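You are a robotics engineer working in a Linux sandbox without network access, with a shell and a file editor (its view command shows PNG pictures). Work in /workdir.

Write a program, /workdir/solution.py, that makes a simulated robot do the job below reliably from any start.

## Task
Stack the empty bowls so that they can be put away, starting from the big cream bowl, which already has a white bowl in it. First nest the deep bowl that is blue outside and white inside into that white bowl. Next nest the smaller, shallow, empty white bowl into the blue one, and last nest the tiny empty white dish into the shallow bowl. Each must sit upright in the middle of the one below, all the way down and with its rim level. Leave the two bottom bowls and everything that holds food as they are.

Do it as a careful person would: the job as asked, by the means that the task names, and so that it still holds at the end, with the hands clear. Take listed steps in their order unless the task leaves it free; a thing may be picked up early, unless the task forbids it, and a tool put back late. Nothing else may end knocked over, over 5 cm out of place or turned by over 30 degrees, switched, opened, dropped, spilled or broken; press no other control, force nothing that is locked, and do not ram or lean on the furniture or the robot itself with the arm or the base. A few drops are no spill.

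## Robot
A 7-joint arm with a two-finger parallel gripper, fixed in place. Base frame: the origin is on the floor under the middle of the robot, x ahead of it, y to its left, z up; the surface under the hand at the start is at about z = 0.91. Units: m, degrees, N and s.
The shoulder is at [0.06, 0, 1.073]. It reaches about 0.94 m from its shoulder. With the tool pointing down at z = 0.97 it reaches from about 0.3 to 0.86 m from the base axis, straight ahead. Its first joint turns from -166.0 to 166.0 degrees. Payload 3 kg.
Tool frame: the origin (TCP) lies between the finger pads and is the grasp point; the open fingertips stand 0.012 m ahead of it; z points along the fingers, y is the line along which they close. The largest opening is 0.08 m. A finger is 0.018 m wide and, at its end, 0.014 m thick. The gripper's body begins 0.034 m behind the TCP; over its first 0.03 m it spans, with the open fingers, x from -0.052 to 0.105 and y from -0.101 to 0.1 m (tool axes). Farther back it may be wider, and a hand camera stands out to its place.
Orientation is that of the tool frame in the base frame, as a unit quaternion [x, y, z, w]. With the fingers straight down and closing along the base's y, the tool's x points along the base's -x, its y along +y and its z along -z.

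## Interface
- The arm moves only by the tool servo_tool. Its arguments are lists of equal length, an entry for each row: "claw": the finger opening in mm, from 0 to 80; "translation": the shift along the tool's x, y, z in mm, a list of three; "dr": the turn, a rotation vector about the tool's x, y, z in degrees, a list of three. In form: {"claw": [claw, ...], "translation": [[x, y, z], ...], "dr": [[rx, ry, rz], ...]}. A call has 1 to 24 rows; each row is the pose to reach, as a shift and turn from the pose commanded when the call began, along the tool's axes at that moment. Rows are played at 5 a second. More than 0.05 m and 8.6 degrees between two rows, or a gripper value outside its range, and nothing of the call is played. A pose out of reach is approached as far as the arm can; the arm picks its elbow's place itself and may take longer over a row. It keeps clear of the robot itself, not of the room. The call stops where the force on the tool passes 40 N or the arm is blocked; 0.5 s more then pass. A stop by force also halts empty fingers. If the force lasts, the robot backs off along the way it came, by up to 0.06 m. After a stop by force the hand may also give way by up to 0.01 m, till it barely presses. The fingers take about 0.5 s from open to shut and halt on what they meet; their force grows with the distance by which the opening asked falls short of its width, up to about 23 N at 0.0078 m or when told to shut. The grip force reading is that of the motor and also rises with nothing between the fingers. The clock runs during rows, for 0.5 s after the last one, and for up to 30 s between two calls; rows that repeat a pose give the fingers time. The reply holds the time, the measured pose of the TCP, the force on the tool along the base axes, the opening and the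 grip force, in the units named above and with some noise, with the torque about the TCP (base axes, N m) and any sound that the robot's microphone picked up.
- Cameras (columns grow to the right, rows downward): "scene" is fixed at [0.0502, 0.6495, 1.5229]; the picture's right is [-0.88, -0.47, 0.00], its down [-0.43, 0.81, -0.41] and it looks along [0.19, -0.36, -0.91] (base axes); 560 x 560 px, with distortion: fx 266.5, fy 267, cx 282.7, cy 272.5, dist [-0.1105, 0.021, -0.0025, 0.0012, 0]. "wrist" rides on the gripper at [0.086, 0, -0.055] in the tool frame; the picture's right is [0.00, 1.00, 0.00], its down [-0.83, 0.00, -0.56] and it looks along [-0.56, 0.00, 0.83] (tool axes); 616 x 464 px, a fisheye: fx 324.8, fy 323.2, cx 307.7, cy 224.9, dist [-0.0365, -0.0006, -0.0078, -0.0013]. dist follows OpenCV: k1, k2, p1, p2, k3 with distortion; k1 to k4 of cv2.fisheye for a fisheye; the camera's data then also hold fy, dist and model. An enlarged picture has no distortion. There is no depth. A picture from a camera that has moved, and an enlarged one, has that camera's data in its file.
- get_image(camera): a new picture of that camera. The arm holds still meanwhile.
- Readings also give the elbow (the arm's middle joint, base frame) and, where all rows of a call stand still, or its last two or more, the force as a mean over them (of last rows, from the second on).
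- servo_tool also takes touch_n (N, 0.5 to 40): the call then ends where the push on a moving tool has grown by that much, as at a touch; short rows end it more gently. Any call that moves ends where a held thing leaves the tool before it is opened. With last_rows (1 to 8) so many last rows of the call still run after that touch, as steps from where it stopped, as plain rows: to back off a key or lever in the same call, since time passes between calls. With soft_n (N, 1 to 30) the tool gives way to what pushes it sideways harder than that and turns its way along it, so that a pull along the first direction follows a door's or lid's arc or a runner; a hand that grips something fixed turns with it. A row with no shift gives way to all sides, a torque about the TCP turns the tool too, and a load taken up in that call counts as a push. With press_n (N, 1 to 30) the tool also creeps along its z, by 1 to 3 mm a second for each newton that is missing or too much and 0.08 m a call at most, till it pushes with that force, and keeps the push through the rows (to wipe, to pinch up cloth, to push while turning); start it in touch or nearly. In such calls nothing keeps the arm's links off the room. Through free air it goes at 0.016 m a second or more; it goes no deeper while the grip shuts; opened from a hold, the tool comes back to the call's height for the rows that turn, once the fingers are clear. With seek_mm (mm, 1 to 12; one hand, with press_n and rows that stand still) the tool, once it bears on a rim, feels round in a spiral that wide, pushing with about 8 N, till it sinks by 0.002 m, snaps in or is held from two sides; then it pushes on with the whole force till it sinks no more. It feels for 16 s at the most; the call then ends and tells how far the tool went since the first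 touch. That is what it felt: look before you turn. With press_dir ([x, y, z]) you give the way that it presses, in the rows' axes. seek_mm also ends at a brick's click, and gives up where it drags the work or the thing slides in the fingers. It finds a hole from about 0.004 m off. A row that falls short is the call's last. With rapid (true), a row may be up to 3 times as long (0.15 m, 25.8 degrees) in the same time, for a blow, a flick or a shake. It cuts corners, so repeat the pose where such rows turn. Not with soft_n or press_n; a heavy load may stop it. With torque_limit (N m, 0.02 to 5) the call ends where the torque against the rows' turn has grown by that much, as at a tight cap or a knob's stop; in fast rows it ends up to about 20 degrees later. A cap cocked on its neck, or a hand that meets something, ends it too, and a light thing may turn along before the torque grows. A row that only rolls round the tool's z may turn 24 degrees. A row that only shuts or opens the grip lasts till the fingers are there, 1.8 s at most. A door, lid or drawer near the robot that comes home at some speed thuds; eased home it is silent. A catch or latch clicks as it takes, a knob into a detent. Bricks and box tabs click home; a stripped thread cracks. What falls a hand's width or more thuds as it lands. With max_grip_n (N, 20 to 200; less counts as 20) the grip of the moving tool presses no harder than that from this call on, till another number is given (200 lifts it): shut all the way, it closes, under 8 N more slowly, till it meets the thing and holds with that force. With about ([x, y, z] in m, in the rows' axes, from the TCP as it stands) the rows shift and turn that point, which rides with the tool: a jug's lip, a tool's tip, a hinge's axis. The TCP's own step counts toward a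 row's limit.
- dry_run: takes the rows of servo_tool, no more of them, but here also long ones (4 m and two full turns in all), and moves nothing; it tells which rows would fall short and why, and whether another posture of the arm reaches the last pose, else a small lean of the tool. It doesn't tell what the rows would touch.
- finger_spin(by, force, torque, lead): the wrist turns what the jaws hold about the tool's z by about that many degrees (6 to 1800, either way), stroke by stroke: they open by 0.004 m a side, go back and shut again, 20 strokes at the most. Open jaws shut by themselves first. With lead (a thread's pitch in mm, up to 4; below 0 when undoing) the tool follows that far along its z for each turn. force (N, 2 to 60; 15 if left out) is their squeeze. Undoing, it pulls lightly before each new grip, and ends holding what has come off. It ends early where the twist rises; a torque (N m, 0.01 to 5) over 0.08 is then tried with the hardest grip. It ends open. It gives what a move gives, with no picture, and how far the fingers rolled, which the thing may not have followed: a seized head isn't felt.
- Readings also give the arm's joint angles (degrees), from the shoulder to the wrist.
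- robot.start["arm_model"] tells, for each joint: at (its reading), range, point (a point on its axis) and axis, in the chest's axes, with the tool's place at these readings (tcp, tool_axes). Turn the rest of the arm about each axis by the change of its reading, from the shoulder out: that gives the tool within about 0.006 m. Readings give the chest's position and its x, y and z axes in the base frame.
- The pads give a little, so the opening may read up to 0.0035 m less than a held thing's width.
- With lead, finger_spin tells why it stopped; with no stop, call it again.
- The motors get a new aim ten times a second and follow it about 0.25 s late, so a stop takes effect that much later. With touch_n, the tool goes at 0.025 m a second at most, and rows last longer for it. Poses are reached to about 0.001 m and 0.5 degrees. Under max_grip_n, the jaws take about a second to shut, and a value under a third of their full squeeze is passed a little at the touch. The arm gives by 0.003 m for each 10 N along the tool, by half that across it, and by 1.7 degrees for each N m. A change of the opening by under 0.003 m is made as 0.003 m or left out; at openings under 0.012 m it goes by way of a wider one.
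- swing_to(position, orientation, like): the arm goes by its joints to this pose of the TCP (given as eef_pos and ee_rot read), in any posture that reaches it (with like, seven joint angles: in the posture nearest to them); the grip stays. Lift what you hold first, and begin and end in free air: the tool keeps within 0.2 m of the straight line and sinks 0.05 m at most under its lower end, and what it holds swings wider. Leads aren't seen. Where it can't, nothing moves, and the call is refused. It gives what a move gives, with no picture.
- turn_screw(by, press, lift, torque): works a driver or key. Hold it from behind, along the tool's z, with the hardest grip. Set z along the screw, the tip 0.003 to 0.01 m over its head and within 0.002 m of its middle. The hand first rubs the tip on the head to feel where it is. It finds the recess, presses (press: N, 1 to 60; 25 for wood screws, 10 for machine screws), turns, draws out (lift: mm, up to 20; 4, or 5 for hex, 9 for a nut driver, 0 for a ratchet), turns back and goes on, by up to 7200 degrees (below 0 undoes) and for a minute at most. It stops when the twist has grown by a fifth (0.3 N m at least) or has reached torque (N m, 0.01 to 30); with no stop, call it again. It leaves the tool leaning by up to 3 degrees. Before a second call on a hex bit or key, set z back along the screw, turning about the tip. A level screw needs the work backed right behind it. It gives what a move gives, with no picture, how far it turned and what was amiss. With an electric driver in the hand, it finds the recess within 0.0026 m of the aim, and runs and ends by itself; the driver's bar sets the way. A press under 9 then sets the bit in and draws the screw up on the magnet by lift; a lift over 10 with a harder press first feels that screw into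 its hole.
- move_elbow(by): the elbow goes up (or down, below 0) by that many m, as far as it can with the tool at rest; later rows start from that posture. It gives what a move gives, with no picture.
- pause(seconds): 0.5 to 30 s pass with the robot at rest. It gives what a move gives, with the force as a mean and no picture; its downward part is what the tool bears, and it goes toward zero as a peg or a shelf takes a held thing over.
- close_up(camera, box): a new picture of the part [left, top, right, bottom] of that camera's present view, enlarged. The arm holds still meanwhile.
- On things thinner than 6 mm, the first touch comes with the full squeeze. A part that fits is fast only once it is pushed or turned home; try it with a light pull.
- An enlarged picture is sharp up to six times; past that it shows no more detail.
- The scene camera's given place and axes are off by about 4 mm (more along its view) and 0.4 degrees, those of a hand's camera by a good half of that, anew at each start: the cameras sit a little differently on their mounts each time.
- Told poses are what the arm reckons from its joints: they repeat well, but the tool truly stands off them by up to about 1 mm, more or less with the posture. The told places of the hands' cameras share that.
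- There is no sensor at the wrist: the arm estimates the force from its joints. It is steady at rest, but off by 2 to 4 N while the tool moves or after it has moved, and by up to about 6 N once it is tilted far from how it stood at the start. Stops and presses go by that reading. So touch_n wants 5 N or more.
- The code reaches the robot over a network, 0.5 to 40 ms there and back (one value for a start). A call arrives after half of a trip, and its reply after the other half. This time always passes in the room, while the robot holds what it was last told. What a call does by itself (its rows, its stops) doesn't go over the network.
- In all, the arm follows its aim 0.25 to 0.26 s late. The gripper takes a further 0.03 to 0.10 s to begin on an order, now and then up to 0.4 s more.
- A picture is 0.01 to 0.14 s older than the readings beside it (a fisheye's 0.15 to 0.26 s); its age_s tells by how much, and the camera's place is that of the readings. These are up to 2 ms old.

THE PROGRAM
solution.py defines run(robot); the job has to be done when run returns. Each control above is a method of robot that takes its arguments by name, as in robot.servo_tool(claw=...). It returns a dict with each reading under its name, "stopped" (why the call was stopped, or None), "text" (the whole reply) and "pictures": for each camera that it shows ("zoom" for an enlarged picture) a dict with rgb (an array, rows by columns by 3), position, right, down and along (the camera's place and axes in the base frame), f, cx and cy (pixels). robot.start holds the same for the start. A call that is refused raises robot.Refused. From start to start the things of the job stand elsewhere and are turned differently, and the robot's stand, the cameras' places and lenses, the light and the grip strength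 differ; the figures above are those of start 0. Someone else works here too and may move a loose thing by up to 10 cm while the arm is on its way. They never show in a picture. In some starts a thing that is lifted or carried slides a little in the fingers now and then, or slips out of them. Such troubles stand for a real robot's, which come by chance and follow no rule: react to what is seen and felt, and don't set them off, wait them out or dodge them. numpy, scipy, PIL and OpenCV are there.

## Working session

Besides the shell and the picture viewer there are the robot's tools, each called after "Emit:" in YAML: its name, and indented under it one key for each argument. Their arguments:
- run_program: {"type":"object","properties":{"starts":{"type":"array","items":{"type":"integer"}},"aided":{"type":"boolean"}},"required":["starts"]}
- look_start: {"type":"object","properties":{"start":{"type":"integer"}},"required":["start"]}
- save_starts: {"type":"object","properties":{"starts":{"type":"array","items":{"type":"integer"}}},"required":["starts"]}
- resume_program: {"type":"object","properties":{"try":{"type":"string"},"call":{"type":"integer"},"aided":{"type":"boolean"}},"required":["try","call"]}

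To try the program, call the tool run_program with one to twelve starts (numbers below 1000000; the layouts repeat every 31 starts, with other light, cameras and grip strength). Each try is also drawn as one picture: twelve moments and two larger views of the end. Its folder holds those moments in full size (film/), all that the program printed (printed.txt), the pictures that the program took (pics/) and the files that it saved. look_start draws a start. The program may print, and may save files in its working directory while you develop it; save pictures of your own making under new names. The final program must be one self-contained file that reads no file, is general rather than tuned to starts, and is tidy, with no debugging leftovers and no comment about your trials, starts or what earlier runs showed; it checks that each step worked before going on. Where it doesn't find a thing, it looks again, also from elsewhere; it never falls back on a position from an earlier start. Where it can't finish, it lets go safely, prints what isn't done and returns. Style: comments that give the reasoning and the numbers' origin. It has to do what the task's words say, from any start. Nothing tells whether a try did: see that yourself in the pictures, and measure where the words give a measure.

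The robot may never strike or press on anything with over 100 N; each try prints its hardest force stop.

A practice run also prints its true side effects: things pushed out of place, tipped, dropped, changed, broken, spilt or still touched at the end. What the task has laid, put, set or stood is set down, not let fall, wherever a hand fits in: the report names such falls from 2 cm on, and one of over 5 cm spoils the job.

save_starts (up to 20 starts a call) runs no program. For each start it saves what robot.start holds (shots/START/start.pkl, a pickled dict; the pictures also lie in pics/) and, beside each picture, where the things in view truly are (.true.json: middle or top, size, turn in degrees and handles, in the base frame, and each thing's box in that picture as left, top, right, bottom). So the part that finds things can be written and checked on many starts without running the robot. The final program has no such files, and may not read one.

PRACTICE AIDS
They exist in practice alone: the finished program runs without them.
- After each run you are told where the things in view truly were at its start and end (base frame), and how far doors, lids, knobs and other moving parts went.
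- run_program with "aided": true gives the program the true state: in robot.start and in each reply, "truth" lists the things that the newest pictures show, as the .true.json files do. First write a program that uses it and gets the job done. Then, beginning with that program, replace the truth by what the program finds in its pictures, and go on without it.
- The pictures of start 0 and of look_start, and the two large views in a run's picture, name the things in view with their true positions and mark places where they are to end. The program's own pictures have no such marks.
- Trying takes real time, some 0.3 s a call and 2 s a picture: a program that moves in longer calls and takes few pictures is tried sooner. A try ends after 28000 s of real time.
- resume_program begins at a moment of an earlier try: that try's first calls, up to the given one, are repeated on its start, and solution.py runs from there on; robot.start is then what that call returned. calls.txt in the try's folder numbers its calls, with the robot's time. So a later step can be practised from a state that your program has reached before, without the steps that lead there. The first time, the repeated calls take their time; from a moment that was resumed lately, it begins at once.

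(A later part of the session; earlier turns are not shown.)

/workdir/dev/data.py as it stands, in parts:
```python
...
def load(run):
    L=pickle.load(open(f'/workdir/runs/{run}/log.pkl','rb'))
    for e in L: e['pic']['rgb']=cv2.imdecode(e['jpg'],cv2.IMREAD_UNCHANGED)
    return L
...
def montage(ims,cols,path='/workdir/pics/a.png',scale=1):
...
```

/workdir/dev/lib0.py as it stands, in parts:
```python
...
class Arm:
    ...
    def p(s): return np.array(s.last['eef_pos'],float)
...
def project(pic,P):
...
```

```bash
cd /workdir && cat dev/e6.py && cat dev/lib0.py && cat dev/data.py
```

```text
import pickle
def run(robot):
    a=Arm(robot); log=[]; known={}; out=open('notes.txt','w')
    def note(T):
        for t in T:
            if 'centre' not in t: continue
            if t['name']=='cereal bowl':
                k='white' if abs(t['centre'][2]-0.952)<.0025 and t.get('tilt',0)<9 else 'blue'
            else: k={'serving bowl':'cream','small white bowl':'sh','sauce dish':'dish'}.get(t['name'])
            if k:
                if k in known and known[k]['centre'][2]<.945 and t['centre'][2]<.945 and np.linalg.norm(np.subtract(known[k]['centre'],t['centre']))>.02: print('moved',k,known[k]['centre'],t['centre'],a.reading['eef_pos'])
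                known[k]=t
    def snap(tag,cam='wrist'):
        r=robot.get_image(camera=cam); pic=r['pictures'][cam]; note(r['truth'])
        log.append(dict(tag=tag,cam=cam,pic={k:v for k,v in pic.items() if k!='rgb'},jpg=cv2.imencode('.png',pic['rgb'])[1],truth=r['truth'],known=dict(known),state={k:v for k,v in a.reading.items() if k not in('pictures','truth')}))
    def show(tag,k):
        note(a.reading['truth']); t=known[k]; print(tag,'t',a.reading['t'],a.reading['eef_pos'],'Fz',a.reading['wrist_force'][2],'w',a.width,k,t['centre'],t.get('tilt'),a.reading['stopped'],file=out)
    def go(p,R,**kw):
        ok=a.move(p,R,**kw)
        if not ok and 'touch_n' not in kw: print('fail',np.round(p,3),a.reading['eef_pos'],a.reading['stopped'],a.reading.get('out of reach, approached as far as the arm can'))
        return ok
    def inspect(tag,c):
        c=np.array(c); y=bearing(c); rc=np.clip(reach(c)-.1,.35,.48); a.claw=80
        for i,(du,dv) in enumerate([(0.02,-.07),(-.04,0),(0.02,.07)]):
            R=attitude(y,0,10); cam=polar(y,rc+du,1.29)+dv*attitude(y)[:,1]
            p=cam-R@np.array([.086,0,-.055])
            if not a.follow(arc(a.waypoint(),a.waypoint(p,R))): print('look fail',tag,a.reading['text'][-250:])
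            snap(f'{tag}{i}')
    try:
        note(robot.start['truth'])
        if not leave_start(a): print('no way')
        snap('scene0','scene'); snap('home')
        inspect('first',known['cream']['centre'] if 'cream' in known else [.4,.25,0])
        if 'cream' not in known: inspect('first2',[.35,-.3,0])
        for k,rw,h,depth,w0,w1,zr in [('blue',.0735,.068,.020,30,0,1.011),('sh',0,.041,.020,55,80,.992),('dish',0,.025,.011,22,80,.982)]:
            for attempt in range(3):
                if k not in known: inspect('search',[.4,.4,0])
                c=np.array(known[k]['centre']); inspect(k+'_look',c)
                snap(k+'_scene','scene')
                C=np.array(known['cream']['centre']); c=np.array(known[k]['centre'])
                def pose(c,zrim,yaw):
                    if k=='blue':
                        u=attitude(yaw)[:,1]; R=attitude(yaw,18)
                        return np.array([*(c[:2]+u[:2]*rw),zrim])+R[:,2]*(depth-.012),R
                    return np.array([*c[:2],zrim-depth+.012]),attitude(yaw)
                yaw=bearing(c)+(20 if k=='blue' else 0)
                if k=='dish' and np.linalg.norm(C-c)<.26:
                    w=np.degrees(np.arctan2(*(C-c)[1::-1])); yaw=bearing(c)+45+(w-bearing(c)-45+180)%360-180; yaw=np.clip(yaw,bearing(c)-95,bearing(c)+185)
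                a.claw=w0
                for i in range(6):
                    c=np.array(known[k]['centre']); g,R=pose(c,.91+h,yaw)
                    if i==0: go([g[0],g[1],1.11],R); snap(k+'_high')
                    go(g-R[:,2]*(depth+.025),R); snap(k+'_pre'); show('pre',k)
                    if np.linalg.norm(np.array(known[k]['centre'])-c)<.0015: break
                go(g,R,step=.012); a.grip(w1); snap(k+'_grip'); show('grip',k)
                held=lambda: (a.width>1.5 if k=='blue' else a.width<78)
                ok=go([g[0],g[1],g[2]+.03],R,step=.012) and held(); snap(k+'_lift'); show('lift',k)
                zc=1.035+h
                ok=ok and go([g[0],g[1],zc],R,step=.025) and held()
                W=np.array(known['white']['centre']); g2,R2=pose(W,zr,bearing(W)+(20 if k=='blue' else 0))
                ok=ok and go([g2[0],g2[1],zc],R2,step=.03) and held(); snap(k+'_over'); show('over',k)
                if ok:
                    d=np.array(known[k]['centre'])-W-[0,0,zc-g2[2]+zr-h/2-W[2]]
                    if np.abs(d).max()>.0035 or known[k]['tilt']>3: print('slid',k,d.round(3),known[k]['tilt'],a.width)
                    ok=go(g2+[0,0,.02],R2,step=.015) and held(); snap(k+'_near'); show('near',k)
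                if not ok:
                    print('LOST',k,a.width); a.reading=robot.pause(seconds=1); snap(k+'_lost'); show('lost',k); print(known[k]['centre'],known[k]['tilt']); a.grip(w0); go([a.p[0],a.p[1],1.12],a.R); continue
                go(g2-[0,0,.004],R2,step=.005,touch_n=5); snap(k+'_touch'); show('touch',k)
                if k=='blue': a.grip(16)
                else:
                    mode=int(robot.start['eef_pos'][0]*1e4)%3
                    if mode==0: go(a.p+[0,0,.0015],R2); a.grip(w0)
                    elif mode==1: w=a.width; a.grip(*np.linspace(w+6,w-9,6))
                    else: a.grip(a.width-6)
                    if k=='dish': snap('rel'); print('mode',mode,np.subtract(known[k]['centre'],known['sh']['centre']).round(3))
                go(a.p-a.R[:,2]*.05,R2,step=.012); snap(k+'_off'); show('off',k)
                go([a.p[0],a.p[1],1.15],R2); inspect(k+'_check',W); show('check',k)
                break
    finally:
        pickle.dump(log,open('log.pkl','wb')); out.close()
import numpy as np, pickle, cv2
from scipy.spatial.transform import Rotation as Rot
class Arm:
    def __init__(s, robot):
        s.r=robot; s.last=robot.start; s.claw=min(80.,robot.start['grip_width']*1000)
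    @property
    def p(s): return np.array(s.last['eef_pos'],float)
    @property
    def R(s): return Rot.from_quat(s.last['ee_rot']).as_matrix()
    def move(s,p,R=None,claw=None,step=0.04,turn=7.5,**kw):
        if claw is not None: s.claw=claw
        p=np.array(p,float)
        R=s.R if R is None else R
        while True:
            d=s.R.T@(p-s.p); w=Rot.from_matrix(s.R.T@R).as_rotvec(degrees=True)
            n=max(1,int(np.ceil(max(np.linalg.norm(d)/step,np.linalg.norm(w)/turn))))
            m=min(n,24)
            f=np.arange(1,m+1)/n
            s.last=s.r.servo_tool(claw=[s.claw]*m,translation=(np.outer(f,d)*1000).tolist(),dr=np.outer(f,w).tolist(),**kw)
            if s.last['stopped']: print('STOP',s.last['stopped']); return s.last
            if m==n: return s.last
    def grip(s,claw,n=1,**kw):
        s.claw=claw
        s.last=s.r.servo_tool(claw=[claw]*n,translation=[[0,0,0]]*n,dr=[[0,0,0]]*n,**kw)
        return s.last
def down(yaw):
    return Rot.from_euler('z',yaw,degrees=True).as_matrix()@np.diag([-1.,1,-1])
def rx(a): return Rot.from_euler('x',a,degrees=True).as_matrix()
def ry(a): return Rot.from_euler('y',a,degrees=True).as_matrix()
def rz(a): return Rot.from_euler('z',a,degrees=True).as_matrix()
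def save(name,r):
    pickle.dump(r,open(name+'.pkl','wb'))
def project(pic,P):
    P=np.asarray(P,float)-pic['position']
    x,y,z=P@pic['right'],P@pic['down'],P@pic['along']
    m=pic.get('model'); k=pic.get('dist')
    if m=='fisheye':
        r=np.hypot(x,y)+1e-12; t=np.arctan2(r,z); t2=t*t
        s=t*(1+t2*(k[0]+t2*(k[1]+t2*(k[2]+t2*k[3]))))/r
        a,b=x*s,y*s
    else:
        a,b=x/z,y/z
        if m=='radial':
            r2=a*a+b*b; s=1+r2*(k[0]+r2*(k[1]+r2*k[4]))
            a,b=a*s+2*k[2]*a*b+k[3]*(r2+2*a*a), b*s+k[2]*(r2+2*b*b)+2*k[3]*a*b
    return np.stack([pic['f']*a+pic['cx'],pic.get('fy',pic['f'])*b+pic['cy']],-1)
import pickle,glob,numpy as np,cv2
def load(run):
    L=pickle.load(open(f'/workdir/runs/{run}/log.pkl','rb'))
    for e in L: e['pic']['rgb']=cv2.imdecode(e['jpg'],cv2.IMREAD_UNCHANGED)
    return L
def runs(): return [f.split('/')[-2] for f in sorted(glob.glob('/workdir/runs/*/log.pkl')) if not f.split('/')[-2].startswith(('010','007_start4'))]
def montage(ims,cols,path='/workdir/pics/a.png',scale=1):
    h=max(i.shape[0] for i in ims); w=max(i.shape[1] for i in ims); rows=(len(ims)+cols-1)//cols
    M=np.zeros((rows*h,cols*w,3),np.uint8)
    for k,i in enumerate(ims):
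        if i.ndim==2: i=np.dstack([i]*3)
        M[k//cols*h:k//cols*h+i.shape[0],k%cols*w:k%cols*w+i.shape[1]]=i
    if scale!=1: M=cv2.resize(M,None,fx=scale,fy=scale,interpolation=cv2.INTER_AREA)
    cv2.imwrite(path,M[...,::-1])
```

```bash
cd /workdir && cat > /tmp/v.py <<'E'
import sys; sys.path.insert(0,'dev')
from data import *
L=load('012_start3')
print([e['tag'] for e in L])
T={e['tag']:e for e in L}
montage([T[k]['pic']['rgb'] for k in ['scene0','first0','first1','blue_look0','sh_look1','dish_look1']],3,scale=.9)
print(T['first1']['truth'])
print({k:v for k,v in T['first1']['pic'].items() if k!='rgb'})
E
python /tmp/v.py
```

```text
['scene0', 'home', 'first0', 'first1', 'first2', 'blue_look0', 'blue_look1', 'blue_look2', 'blue_scene', 'blue_high', 'blue_pre', 'blue_grip', 'blue_lift', 'blue_over', 'blue_near', 'blue_touch', 'blue_off', 'blue_check0', 'blue_check1', 'blue_check2', 'sh_look0', 'sh_look1', 'sh_look2', 'sh_scene', 'sh_high', 'sh_pre', 'sh_grip', 'sh_lift', 'sh_over', 'sh_near', 'sh_touch', 'sh_off', 'sh_check0', 'sh_check1', 'sh_check2', 'dish_look0', 'dish_look1', 'dish_look2', 'dish_scene', 'dish_high', 'dish_pre', 'dish_grip', 'dish_lift', 'dish_over', 'dish_near', 'dish_touch', 'rel', 'dish_off', 'dish_check0', 'dish_check1', 'dish_check2']
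[{'name': 'cereal bowl', 'centre': [0.046, 0.47, 0.944], 'size': [0.15, 0.148, 0.068], 'yaw': 15.0, 'tilt': 0, 'foot_top_z': [0.91, 0.978]}, {'name': 'rice bowl', 'top': [0.346, 0.347, 0.926], 'size': [0.054, 0.054], 'yaw': -45.0}, {'name': 'small white bowl', 'centre': [0.135, 0.675, 0.931], 'size': [0.122, 0.12, 0.041], 'yaw': -45.0, 'tilt': 0, 'foot_top_z': [0.91, 0.951]}, {'name': 'rice bowl', 'top': [0.046, 0.47, 0.918], 'size': [0.054, 0.054], 'yaw': 15.0}, {'name': 'sauce dish', 'centre': [0.244, 0.543, 0.923], 'size': [0.08, 0.078, 0.025], 'yaw': -101.0, 'tilt': 0, 'foot_top_z': [0.91, 0.935]}, {'name': 'white bowl', 'top': [0.135, 0.675, 0.916], 'size': [0.059, 0.059], 'yaw': -45.0}, {'name': 'serving bowl', 'centre': [0.346, 0.347, 0.96], 'size': [0.25, 0.246, 0.1], 'yaw': -45.0, 'tilt': 0, 'foot_top_z': [0.91, 1.01]}, {'name': 'cereal bowl', 'centre': [0.346, 0.347, 0.952], 'size': [0.15, 0.148, 0.068], 'yaw': -45.0, 'tilt': 0, 'foot_top_z': [0.918, 0.986]}, {'name': 'lid', 'centre': [0.557, 0.292, 1.093], 'size': [0.032, 0.032, 0.016], 'yaw': -45.0, 'tilt': 0, 'foot_top_z': [1.085, 1.101]}, {'name': 'soy sauce bottle', 'centre': [0.557, 0.292, 1.004], 'size': [0.054, 0.054, 0.188], 'yaw': -45.0, 'tilt': 0, 'foot_top_z': [0.91, 1.098]}]
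{'position': array([0.2566, 0.24  , 1.2894]), 'right': array([-0.7685,  0.6398,  0.0039]), 'down': array([0.5854, 0.7007, 0.4079]), 'along': array([ 0.2582,  0.3158, -0.913 ]), 'f': 324.8, 'cx': 307.7, 'cy': 224.9, 'fy': 323.2, 'dist': array([-0.0365, -0.0006, -0.0078, -0.0013]), 'model': 'fisheye', 'age_s': 0.215}
```

View /workdir/pics/a.png

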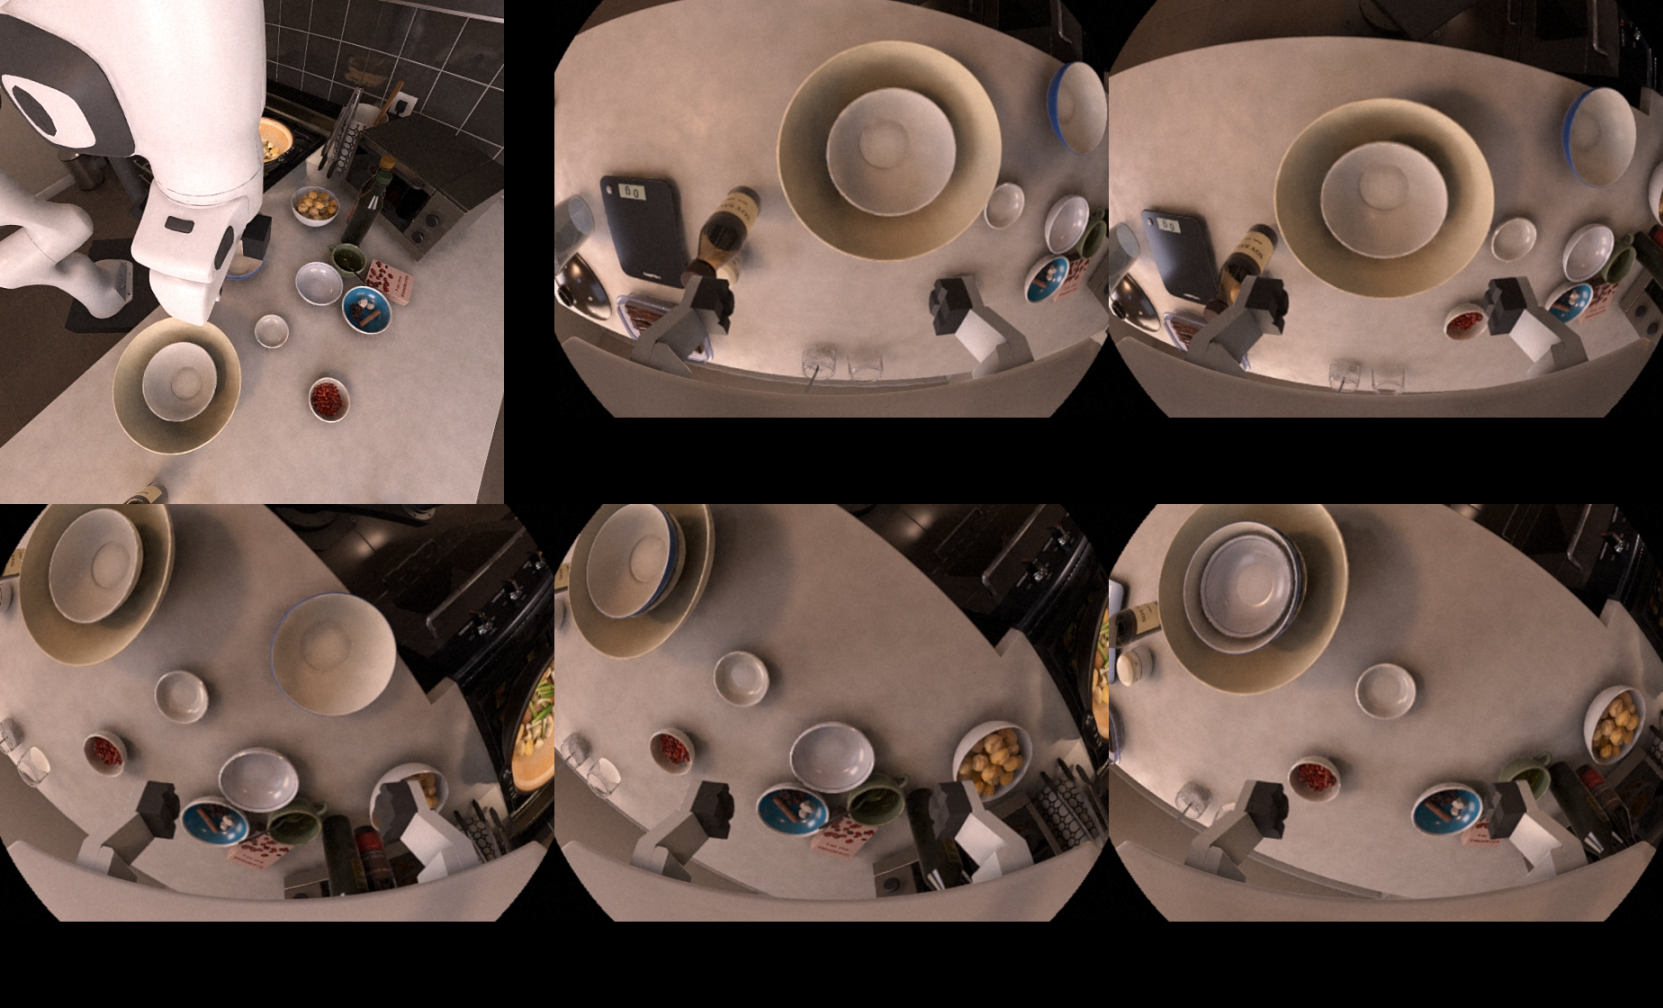

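```bash
cd /workdir && cat > /tmp/v.py <<'E'
import sys; sys.path.insert(0,'dev')
from data import *
ims=[]
for s in range(0,24):
    S=pickle.load(open(f'shots/{s}/start.pkl','rb'))
    im=S['pictures']['scene']['rgb'].copy(); cv2.putText(im,str(s),(5,40),0,1.4,(255,255,0),3); ims.append(im)
montage(ims,6,scale=.55)
E
python /tmp/v.py
```

```text
(no output)
```

View /workdir/pics/a.png

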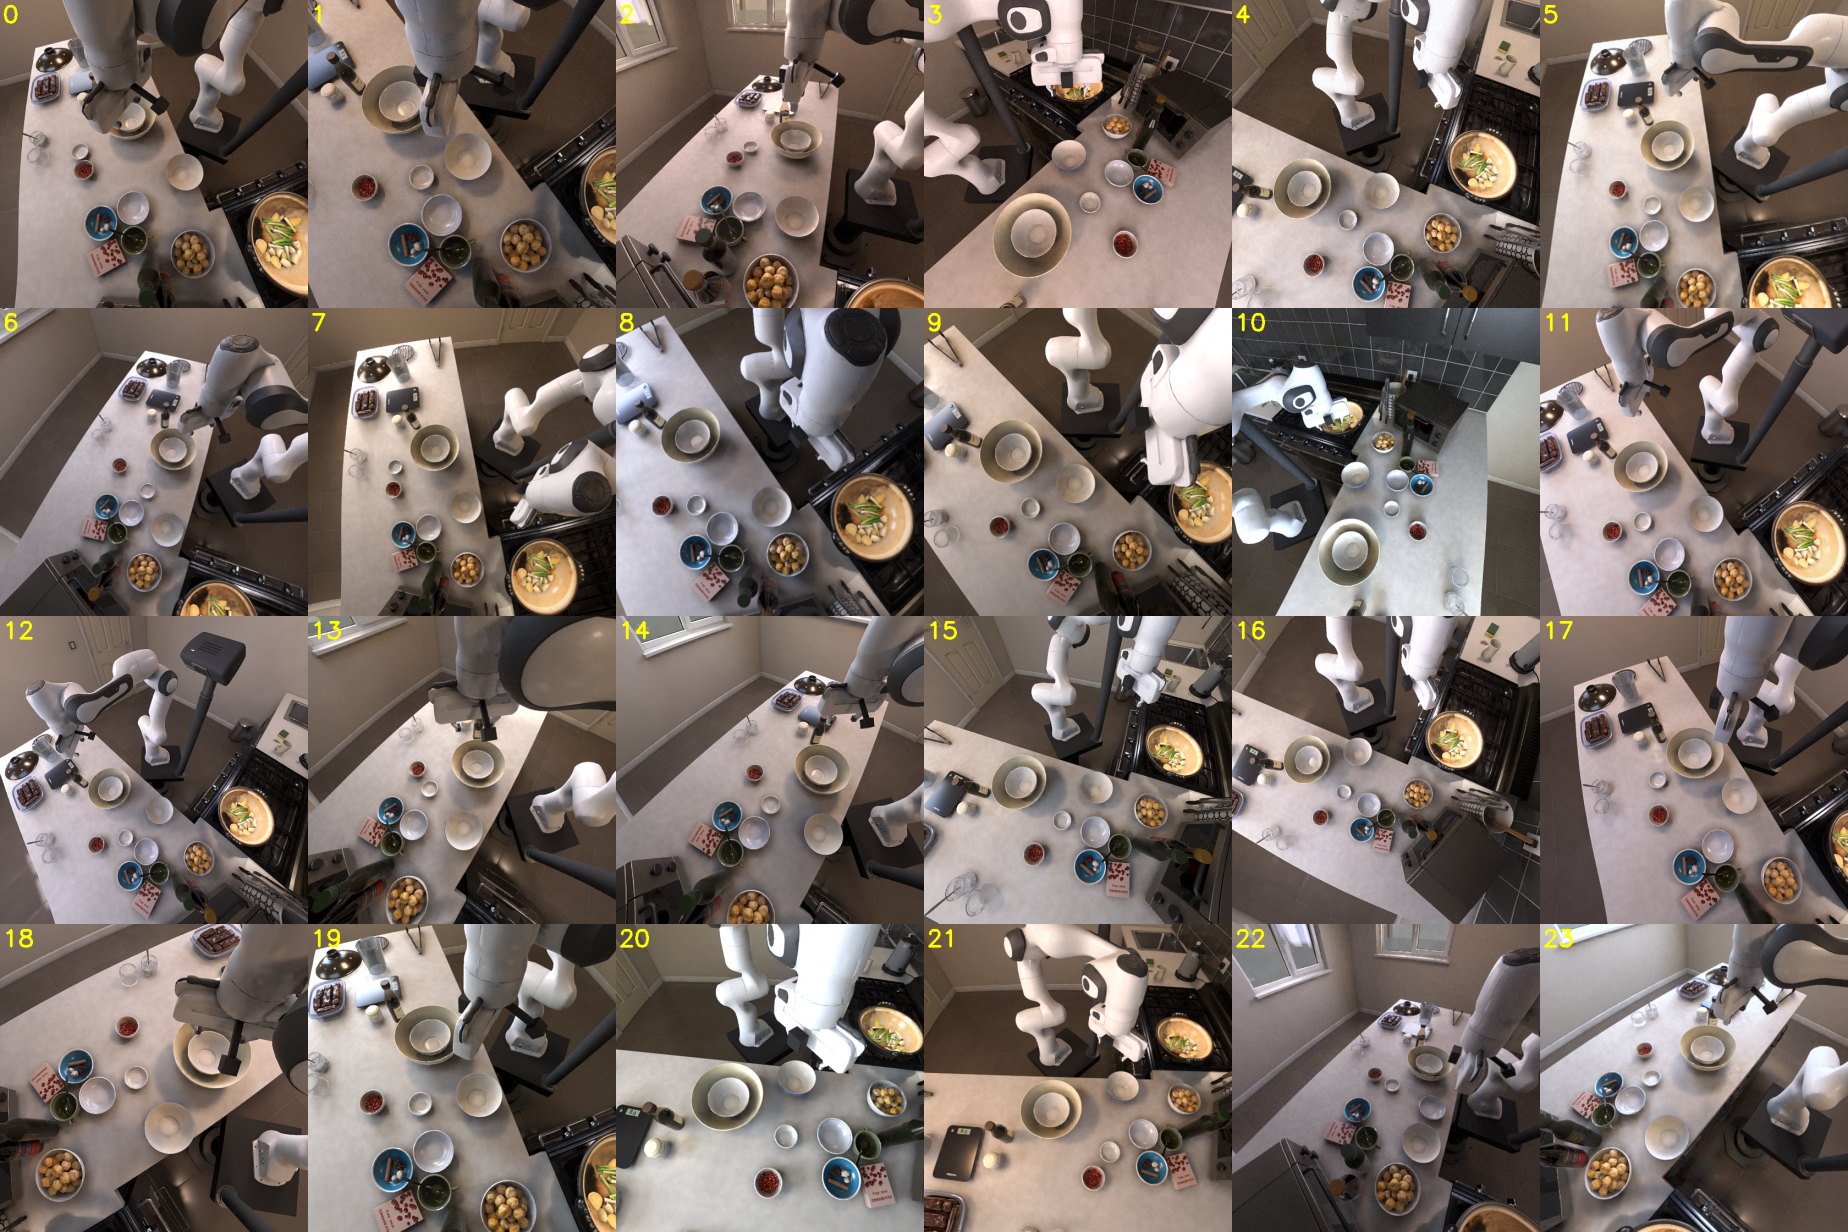

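```bash
cd /workdir && cat > /tmp/v.py <<'E'
import sys; sys.path.insert(0,'dev')
from data import *
from lib0 import project
K={'blue':(.075,.068),'sh':(.061,.041),'dish':(.04,.025),'white':(.075,.068),'cream':(.125,.1)}
def unwrap(e,k):
    R,h=K[k]; c=np.array(e['known'][k]['centre'])+[0,0,h/2]
    a=np.radians(np.arange(0,360,1.)); r=R+np.arange(.014,-.014,-.00025)
    P=c+np.stack([np.outer(r,np.cos(a)),np.outer(r,np.sin(a)),np.zeros((len(r),len(a)))],-1)
    uv=project(e['pic'],P).astype(np.float32)
    im=cv2.remap(e['pic']['rgb'],uv[...,0],uv[...,1],cv2.INTER_CUBIC)
    im[56,::10]=(255,0,0); cv2.putText(im,k+' '+e['tag'],(2,12),0,.45,(255,255,0),1)
    return im
ims=[]
for tag,k in [('first1','cream'),('first1','white'),('blue_look1','blue'),('blue_high','blue'),('sh_look1','sh'),('sh_high','sh'),('dish_look1','dish'),('dish_high','dish'),('blue_check1','blue'),('sh_check1','sh'),('dish_check1','dish')]:
    for run in ['012_start3','012_start4','012_start5','012_start26','007_start8']:
        T={e['tag']:e for e in load(run)}
        ims.append(unwrap(T[tag],k) if tag in T else np.zeros((10,10,3),np.uint8))
montage(ims,5)
E
python /tmp/v.py
```

```text
Traceback (most recent call last):
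  File "/tmp/v.py", line 17, in <module>
    ims.append(unwrap(T[tag],k) if tag in T else np.zeros((10,10,3),np.uint8))
               ~~~~~~^^^^^^^^^^
  File "/tmp/v.py", line 6, in unwrap
    R,h=K[k]; c=np.array(e['known'][k]['centre'])+[0,0,h/2]
                         ~~~~~~~~~~^^^
KeyError: 'cream'
```

View /workdir/pics/a.png

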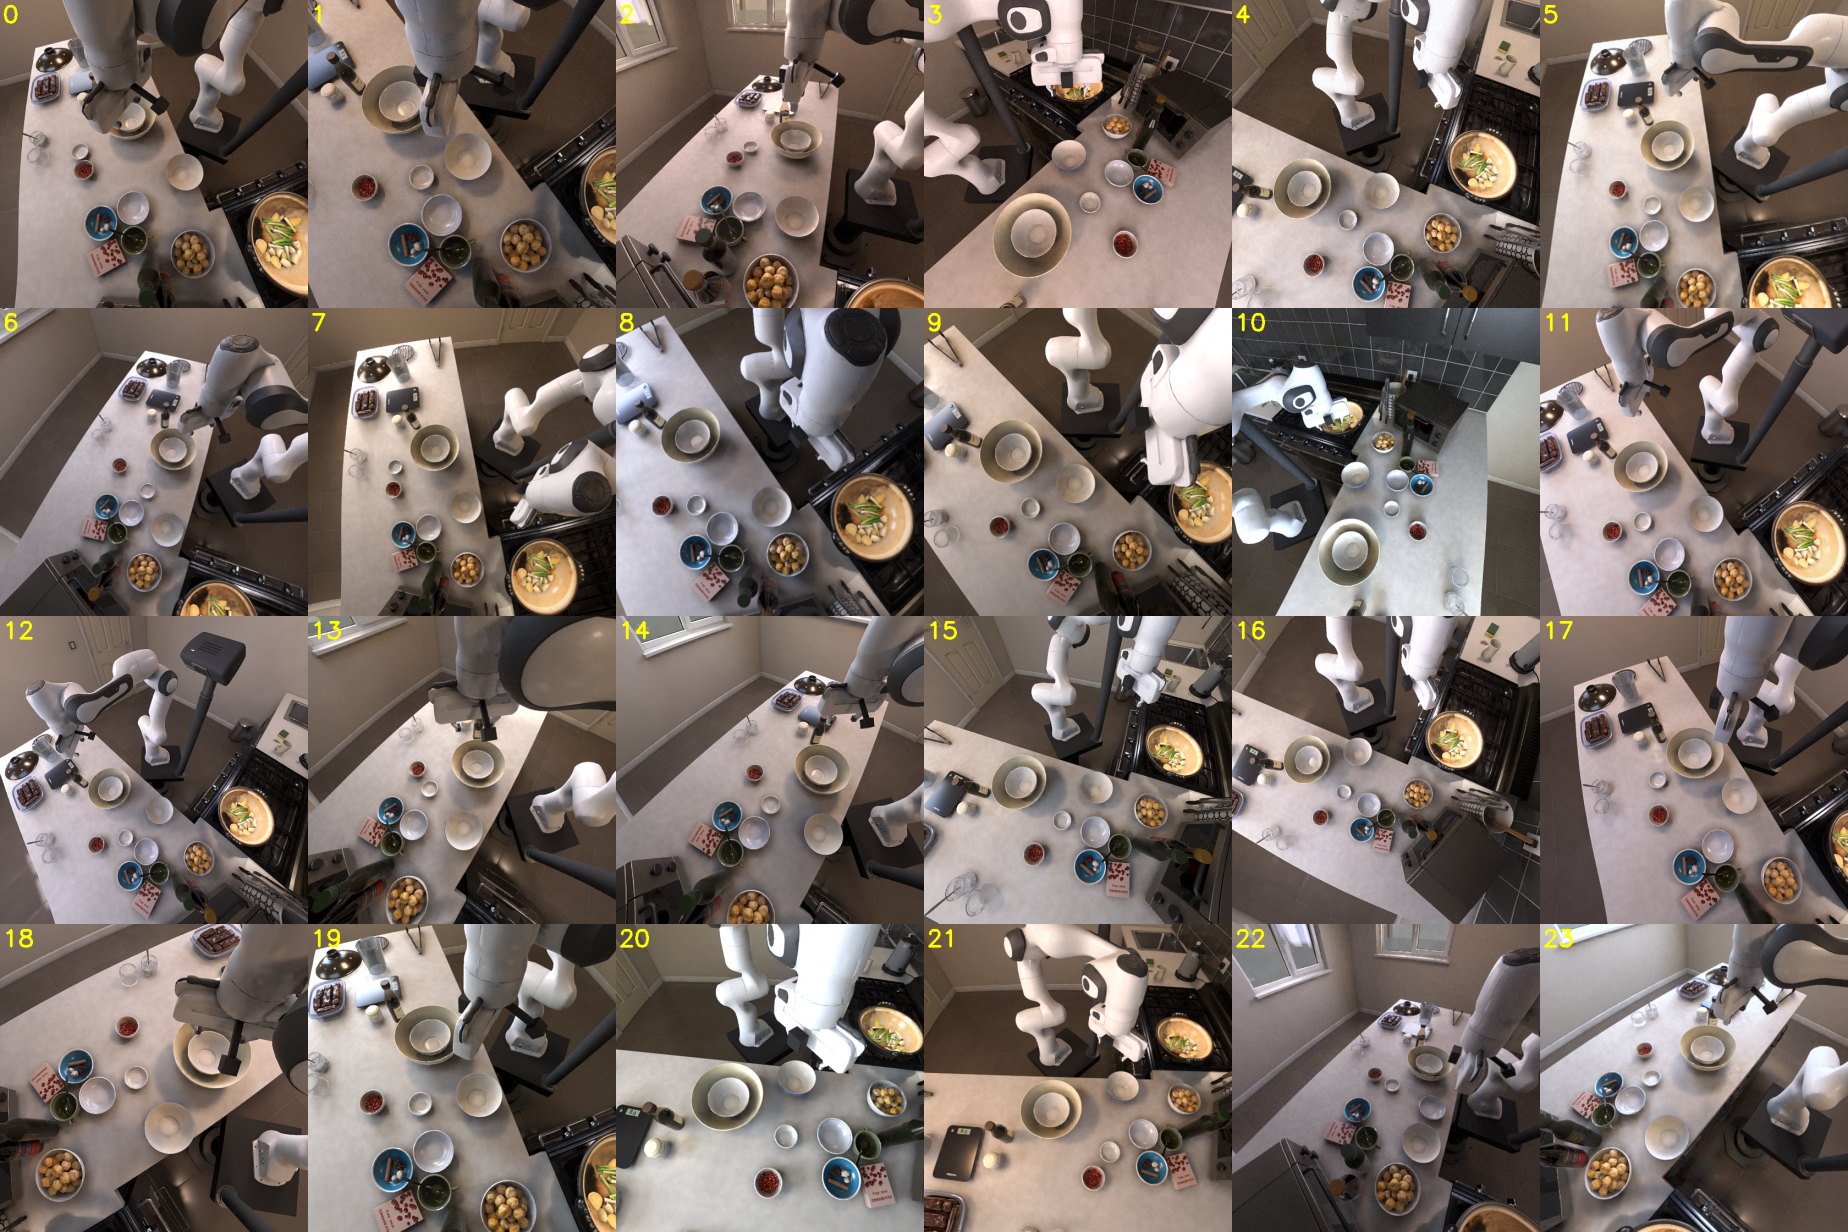

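```bash
cd /workdir && sed -i "s/if tag in T else/if tag in T and k in T[tag]['known'] else/" /tmp/v.py && python /tmp/v.py && echo ok
```

```text
ok
```

View /workdir/pics/a.png

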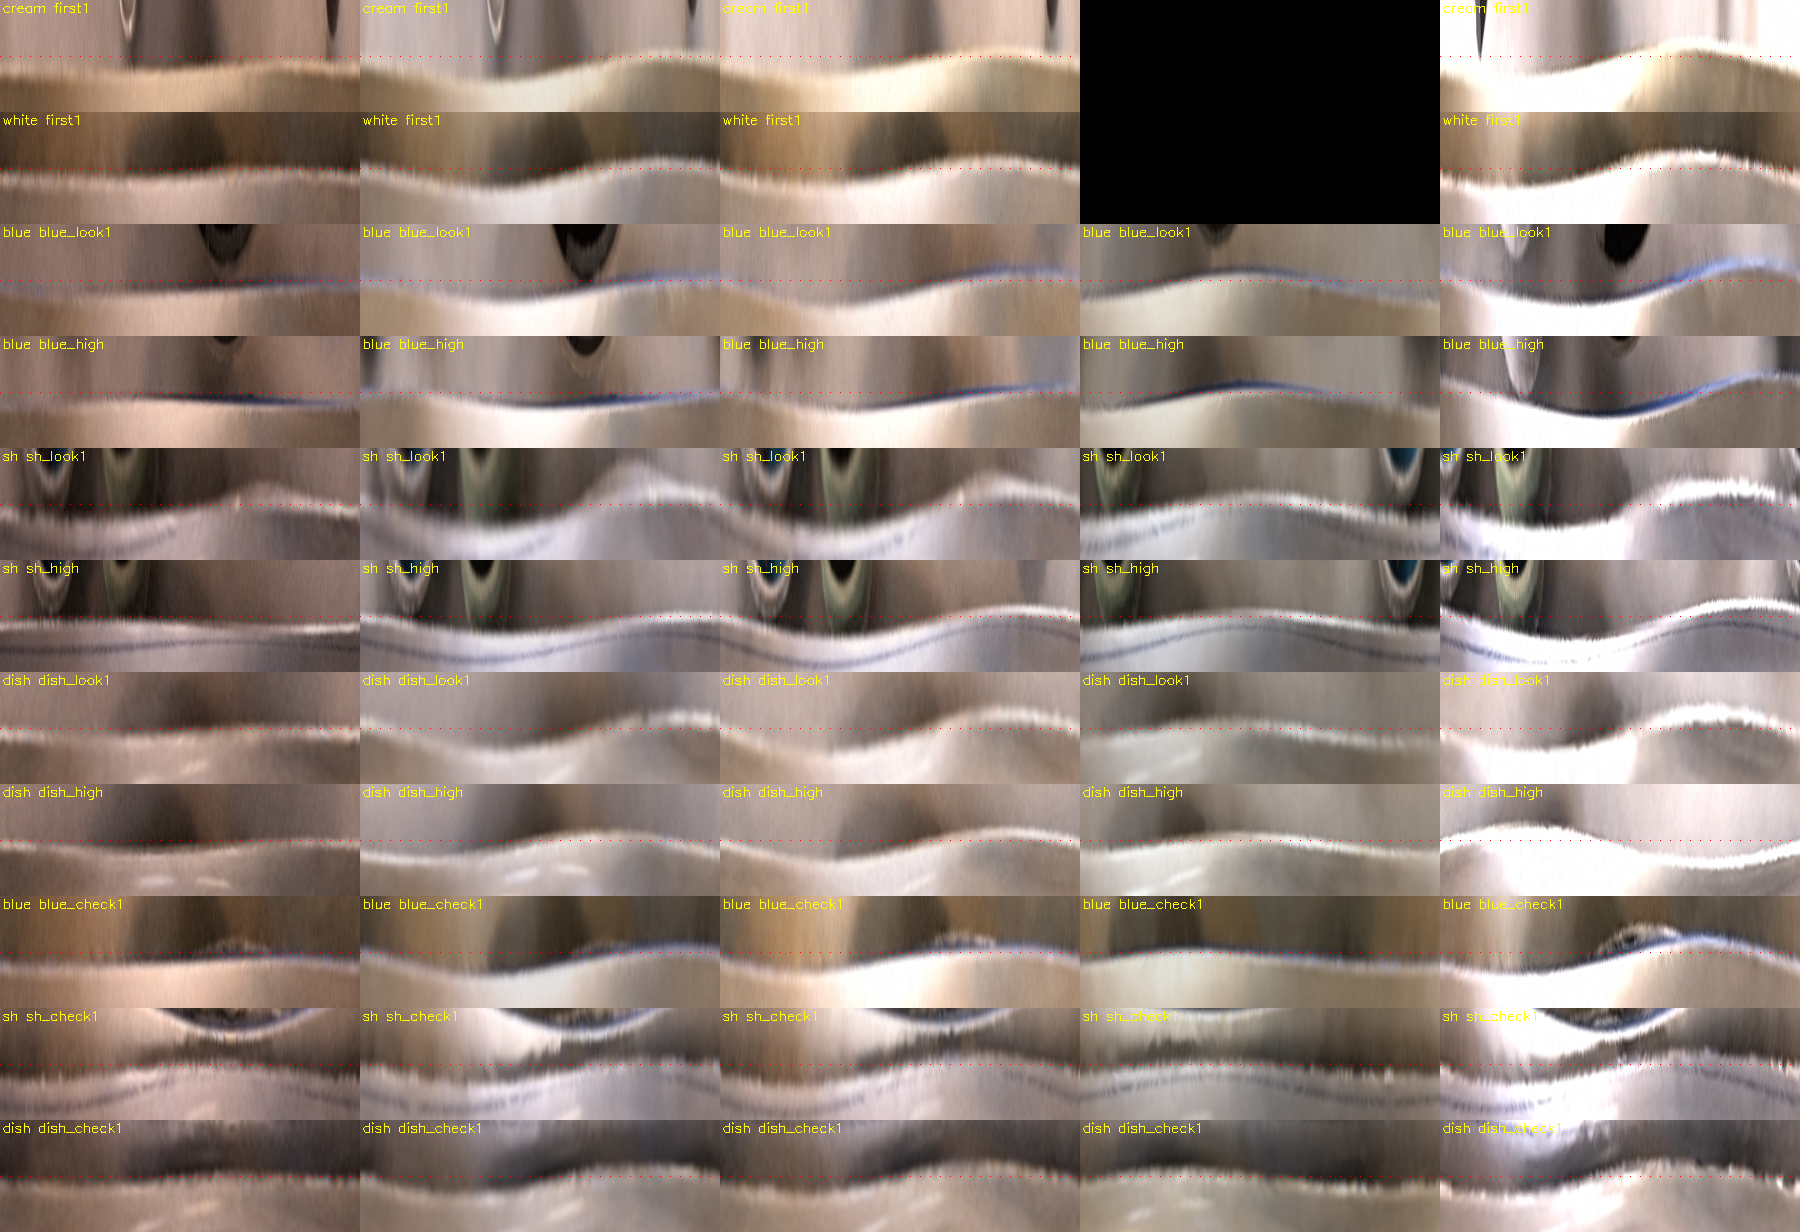

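```bash
cd /workdir && cat > /tmp/v.py <<'E'
import sys; sys.path.insert(0,'dev')
from data import *
from lib0 import project
from scipy.spatial.transform import Rotation as Rot
import json,collections
S=collections.defaultdict(set)
for f in glob.glob('shots/*/pics/*.true.json'):
    J=json.load(open(f)); J=J if isinstance(J,list) else J.get('things',J)
    for t in J:
        if 'centre' in t: S[t['name']].add((tuple(t['size']),tuple(t.get('foot_top_z',[]))))
for k,v in S.items(): print(k,list(v)[:3],len(v))
print({(tuple(np.round([p['f'],p['cx'],p['cy']]))) for s in range(10) for p in [pickle.load(open(f'shots/{s}/start.pkl','rb'))['pictures']['wrist']]})
T={e['tag']:e for e in load('012_start4')}
ims=[]
for tag in ['first1','blue_pre','blue_over','sh_pre','sh_over','dish_near']:
    e=T[tag]; p=np.array(e['state']['eef_pos']); R=Rot.from_quat(e['state']['ee_rot']).as_matrix(); w=e['state']['grip_width']/2
    im=e['pic']['rgb'].copy()
    for s in(-1,1):
        P=np.array([[x,s*(w+y),z] for x,ys,z in[(.011,(-.002,.016),.014),(-.011,(-.002,.016),.014),(.014,(-.002,.031),-.04),(-.014,(-.002,.031),-.04),(.013,(-.002,.024),-.01),(-.013,(-.002,.024),-.01)] for y in ys])
        uv=project(e['pic'],p+P@R.T); cv2.polylines(im,[cv2.convexHull(uv.astype(np.int32))],True,(0,255,0),1)
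    P=np.array([[-.01,y,-.034] for y in np.linspace(-.2,.2,50)]); cv2.polylines(im,[project(e['pic'],p+P@R.T).astype(np.int32)],False,(255,0,0),1)
    P=np.array([[.02,y,-.034] for y in np.linspace(-.2,.2,50)]); cv2.polylines(im,[project(e['pic'],p+P@R.T).astype(np.int32)],False,(255,255,0),1)
    P=np.array([[-.052,y,-.034] for y in np.linspace(-.4,.4,50)]); cv2.polylines(im,[project(e['pic'],p+P@R.T).astype(np.int32)],False,(255,0,255),1)
    cv2.circle(im,(308,225),320,(0,255,255),1)
    ims.append(im)
montage(ims,3)
E
python /tmp/v.py
```

```text
Traceback (most recent call last):
  File "/tmp/v.py", line 10, in <module>
    if 'centre' in t: S[t['name']].add((tuple(t['size']),tuple(t.get('foot_top_z',[]))))
                                              ~^^^^^^^^
KeyError: 'size'
```

```bash
cd /workdir && sed -i "s/if 'centre' in t: S/if 'centre' in t and 'size' in t: S/" /tmp/v.py && python /tmp/v.py
```

```text
cereal bowl [((0.15, 0.148, 0.068), (0.918, 0.986)), ((0.15, 0.148, 0.068), (0.91, 0.978))] 2
small white bowl [((0.122, 0.12, 0.041), (0.91, 0.951))] 1
sauce dish [((0.08, 0.078, 0.025), (0.91, 0.935))] 1
lid [((0.033, 0.033, 0.016), (1.155, 1.171)), ((0.032, 0.032, 0.016), (1.085, 1.101)), ((0.033, 0.033, 0.016), (1.145, 1.161))] 3
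peeled chestnut [((0.032, 0.031, 0.023), (0.926, 0.962)), ((0.035, 0.038, 0.024), (0.95, 0.996)), ((0.031, 0.029, 0.024), (0.952, 0.994))] 11
serving bowl [((0.25, 0.246, 0.1), (0.91, 1.01))] 1
soy sauce bottle [((0.054, 0.054, 0.188), (0.91, 1.098))] 1
spring onion piece [((0.071, 0.013, 0.006), (0.948, 0.962)), ((0.07, 0.015, 0.008), (0.948, 0.957)), ((0.065, 0.011, 0.008), (0.947, 0.964))] 5
oil bottle [((0.06, 0.06, 0.258), (0.91, 1.168))] 1
clay pot [((0.31, 0.35, 0.109), (0.938, 1.047))] 1
ginger slice [((0.037, 0.036, 0.004), (0.948, 0.955)), ((0.031, 0.049, 0.004), (0.949, 0.976)), ((0.047, 0.043, 0.004), (0.949, 0.958))] 3
goji berry dish [((0.086, 0.084, 0.037), (0.91, 0.947))] 1
kitchen timer [((0.062, 0.062, 0.034), (0.91, 0.944))] 1
garlic clove [((0.025, 0.013, 0.01), (0.947, 0.96))] 1
star anise [((0.029, 0.029, 0.006), (0.914, 0.931)), ((0.029, 0.029, 0.006), (0.915, 0.927)), ((0.029, 0.029, 0.006), (0.919, 0.941))] 3
spice bowl [((0.124, 0.122, 0.039), (0.91, 0.949))] 1
teaspoon [((0.135, 0.028, 0.016), (0.911, 0.99))] 1
green cup [((0.118, 0.094, 0.051), (0.91, 0.961))] 1
kitchen scale [((0.17, 0.22, 0.018), (0.91, 0.928))] 1
{(np.float64(325.0), np.float64(308.0), np.float64(225.0))}
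```

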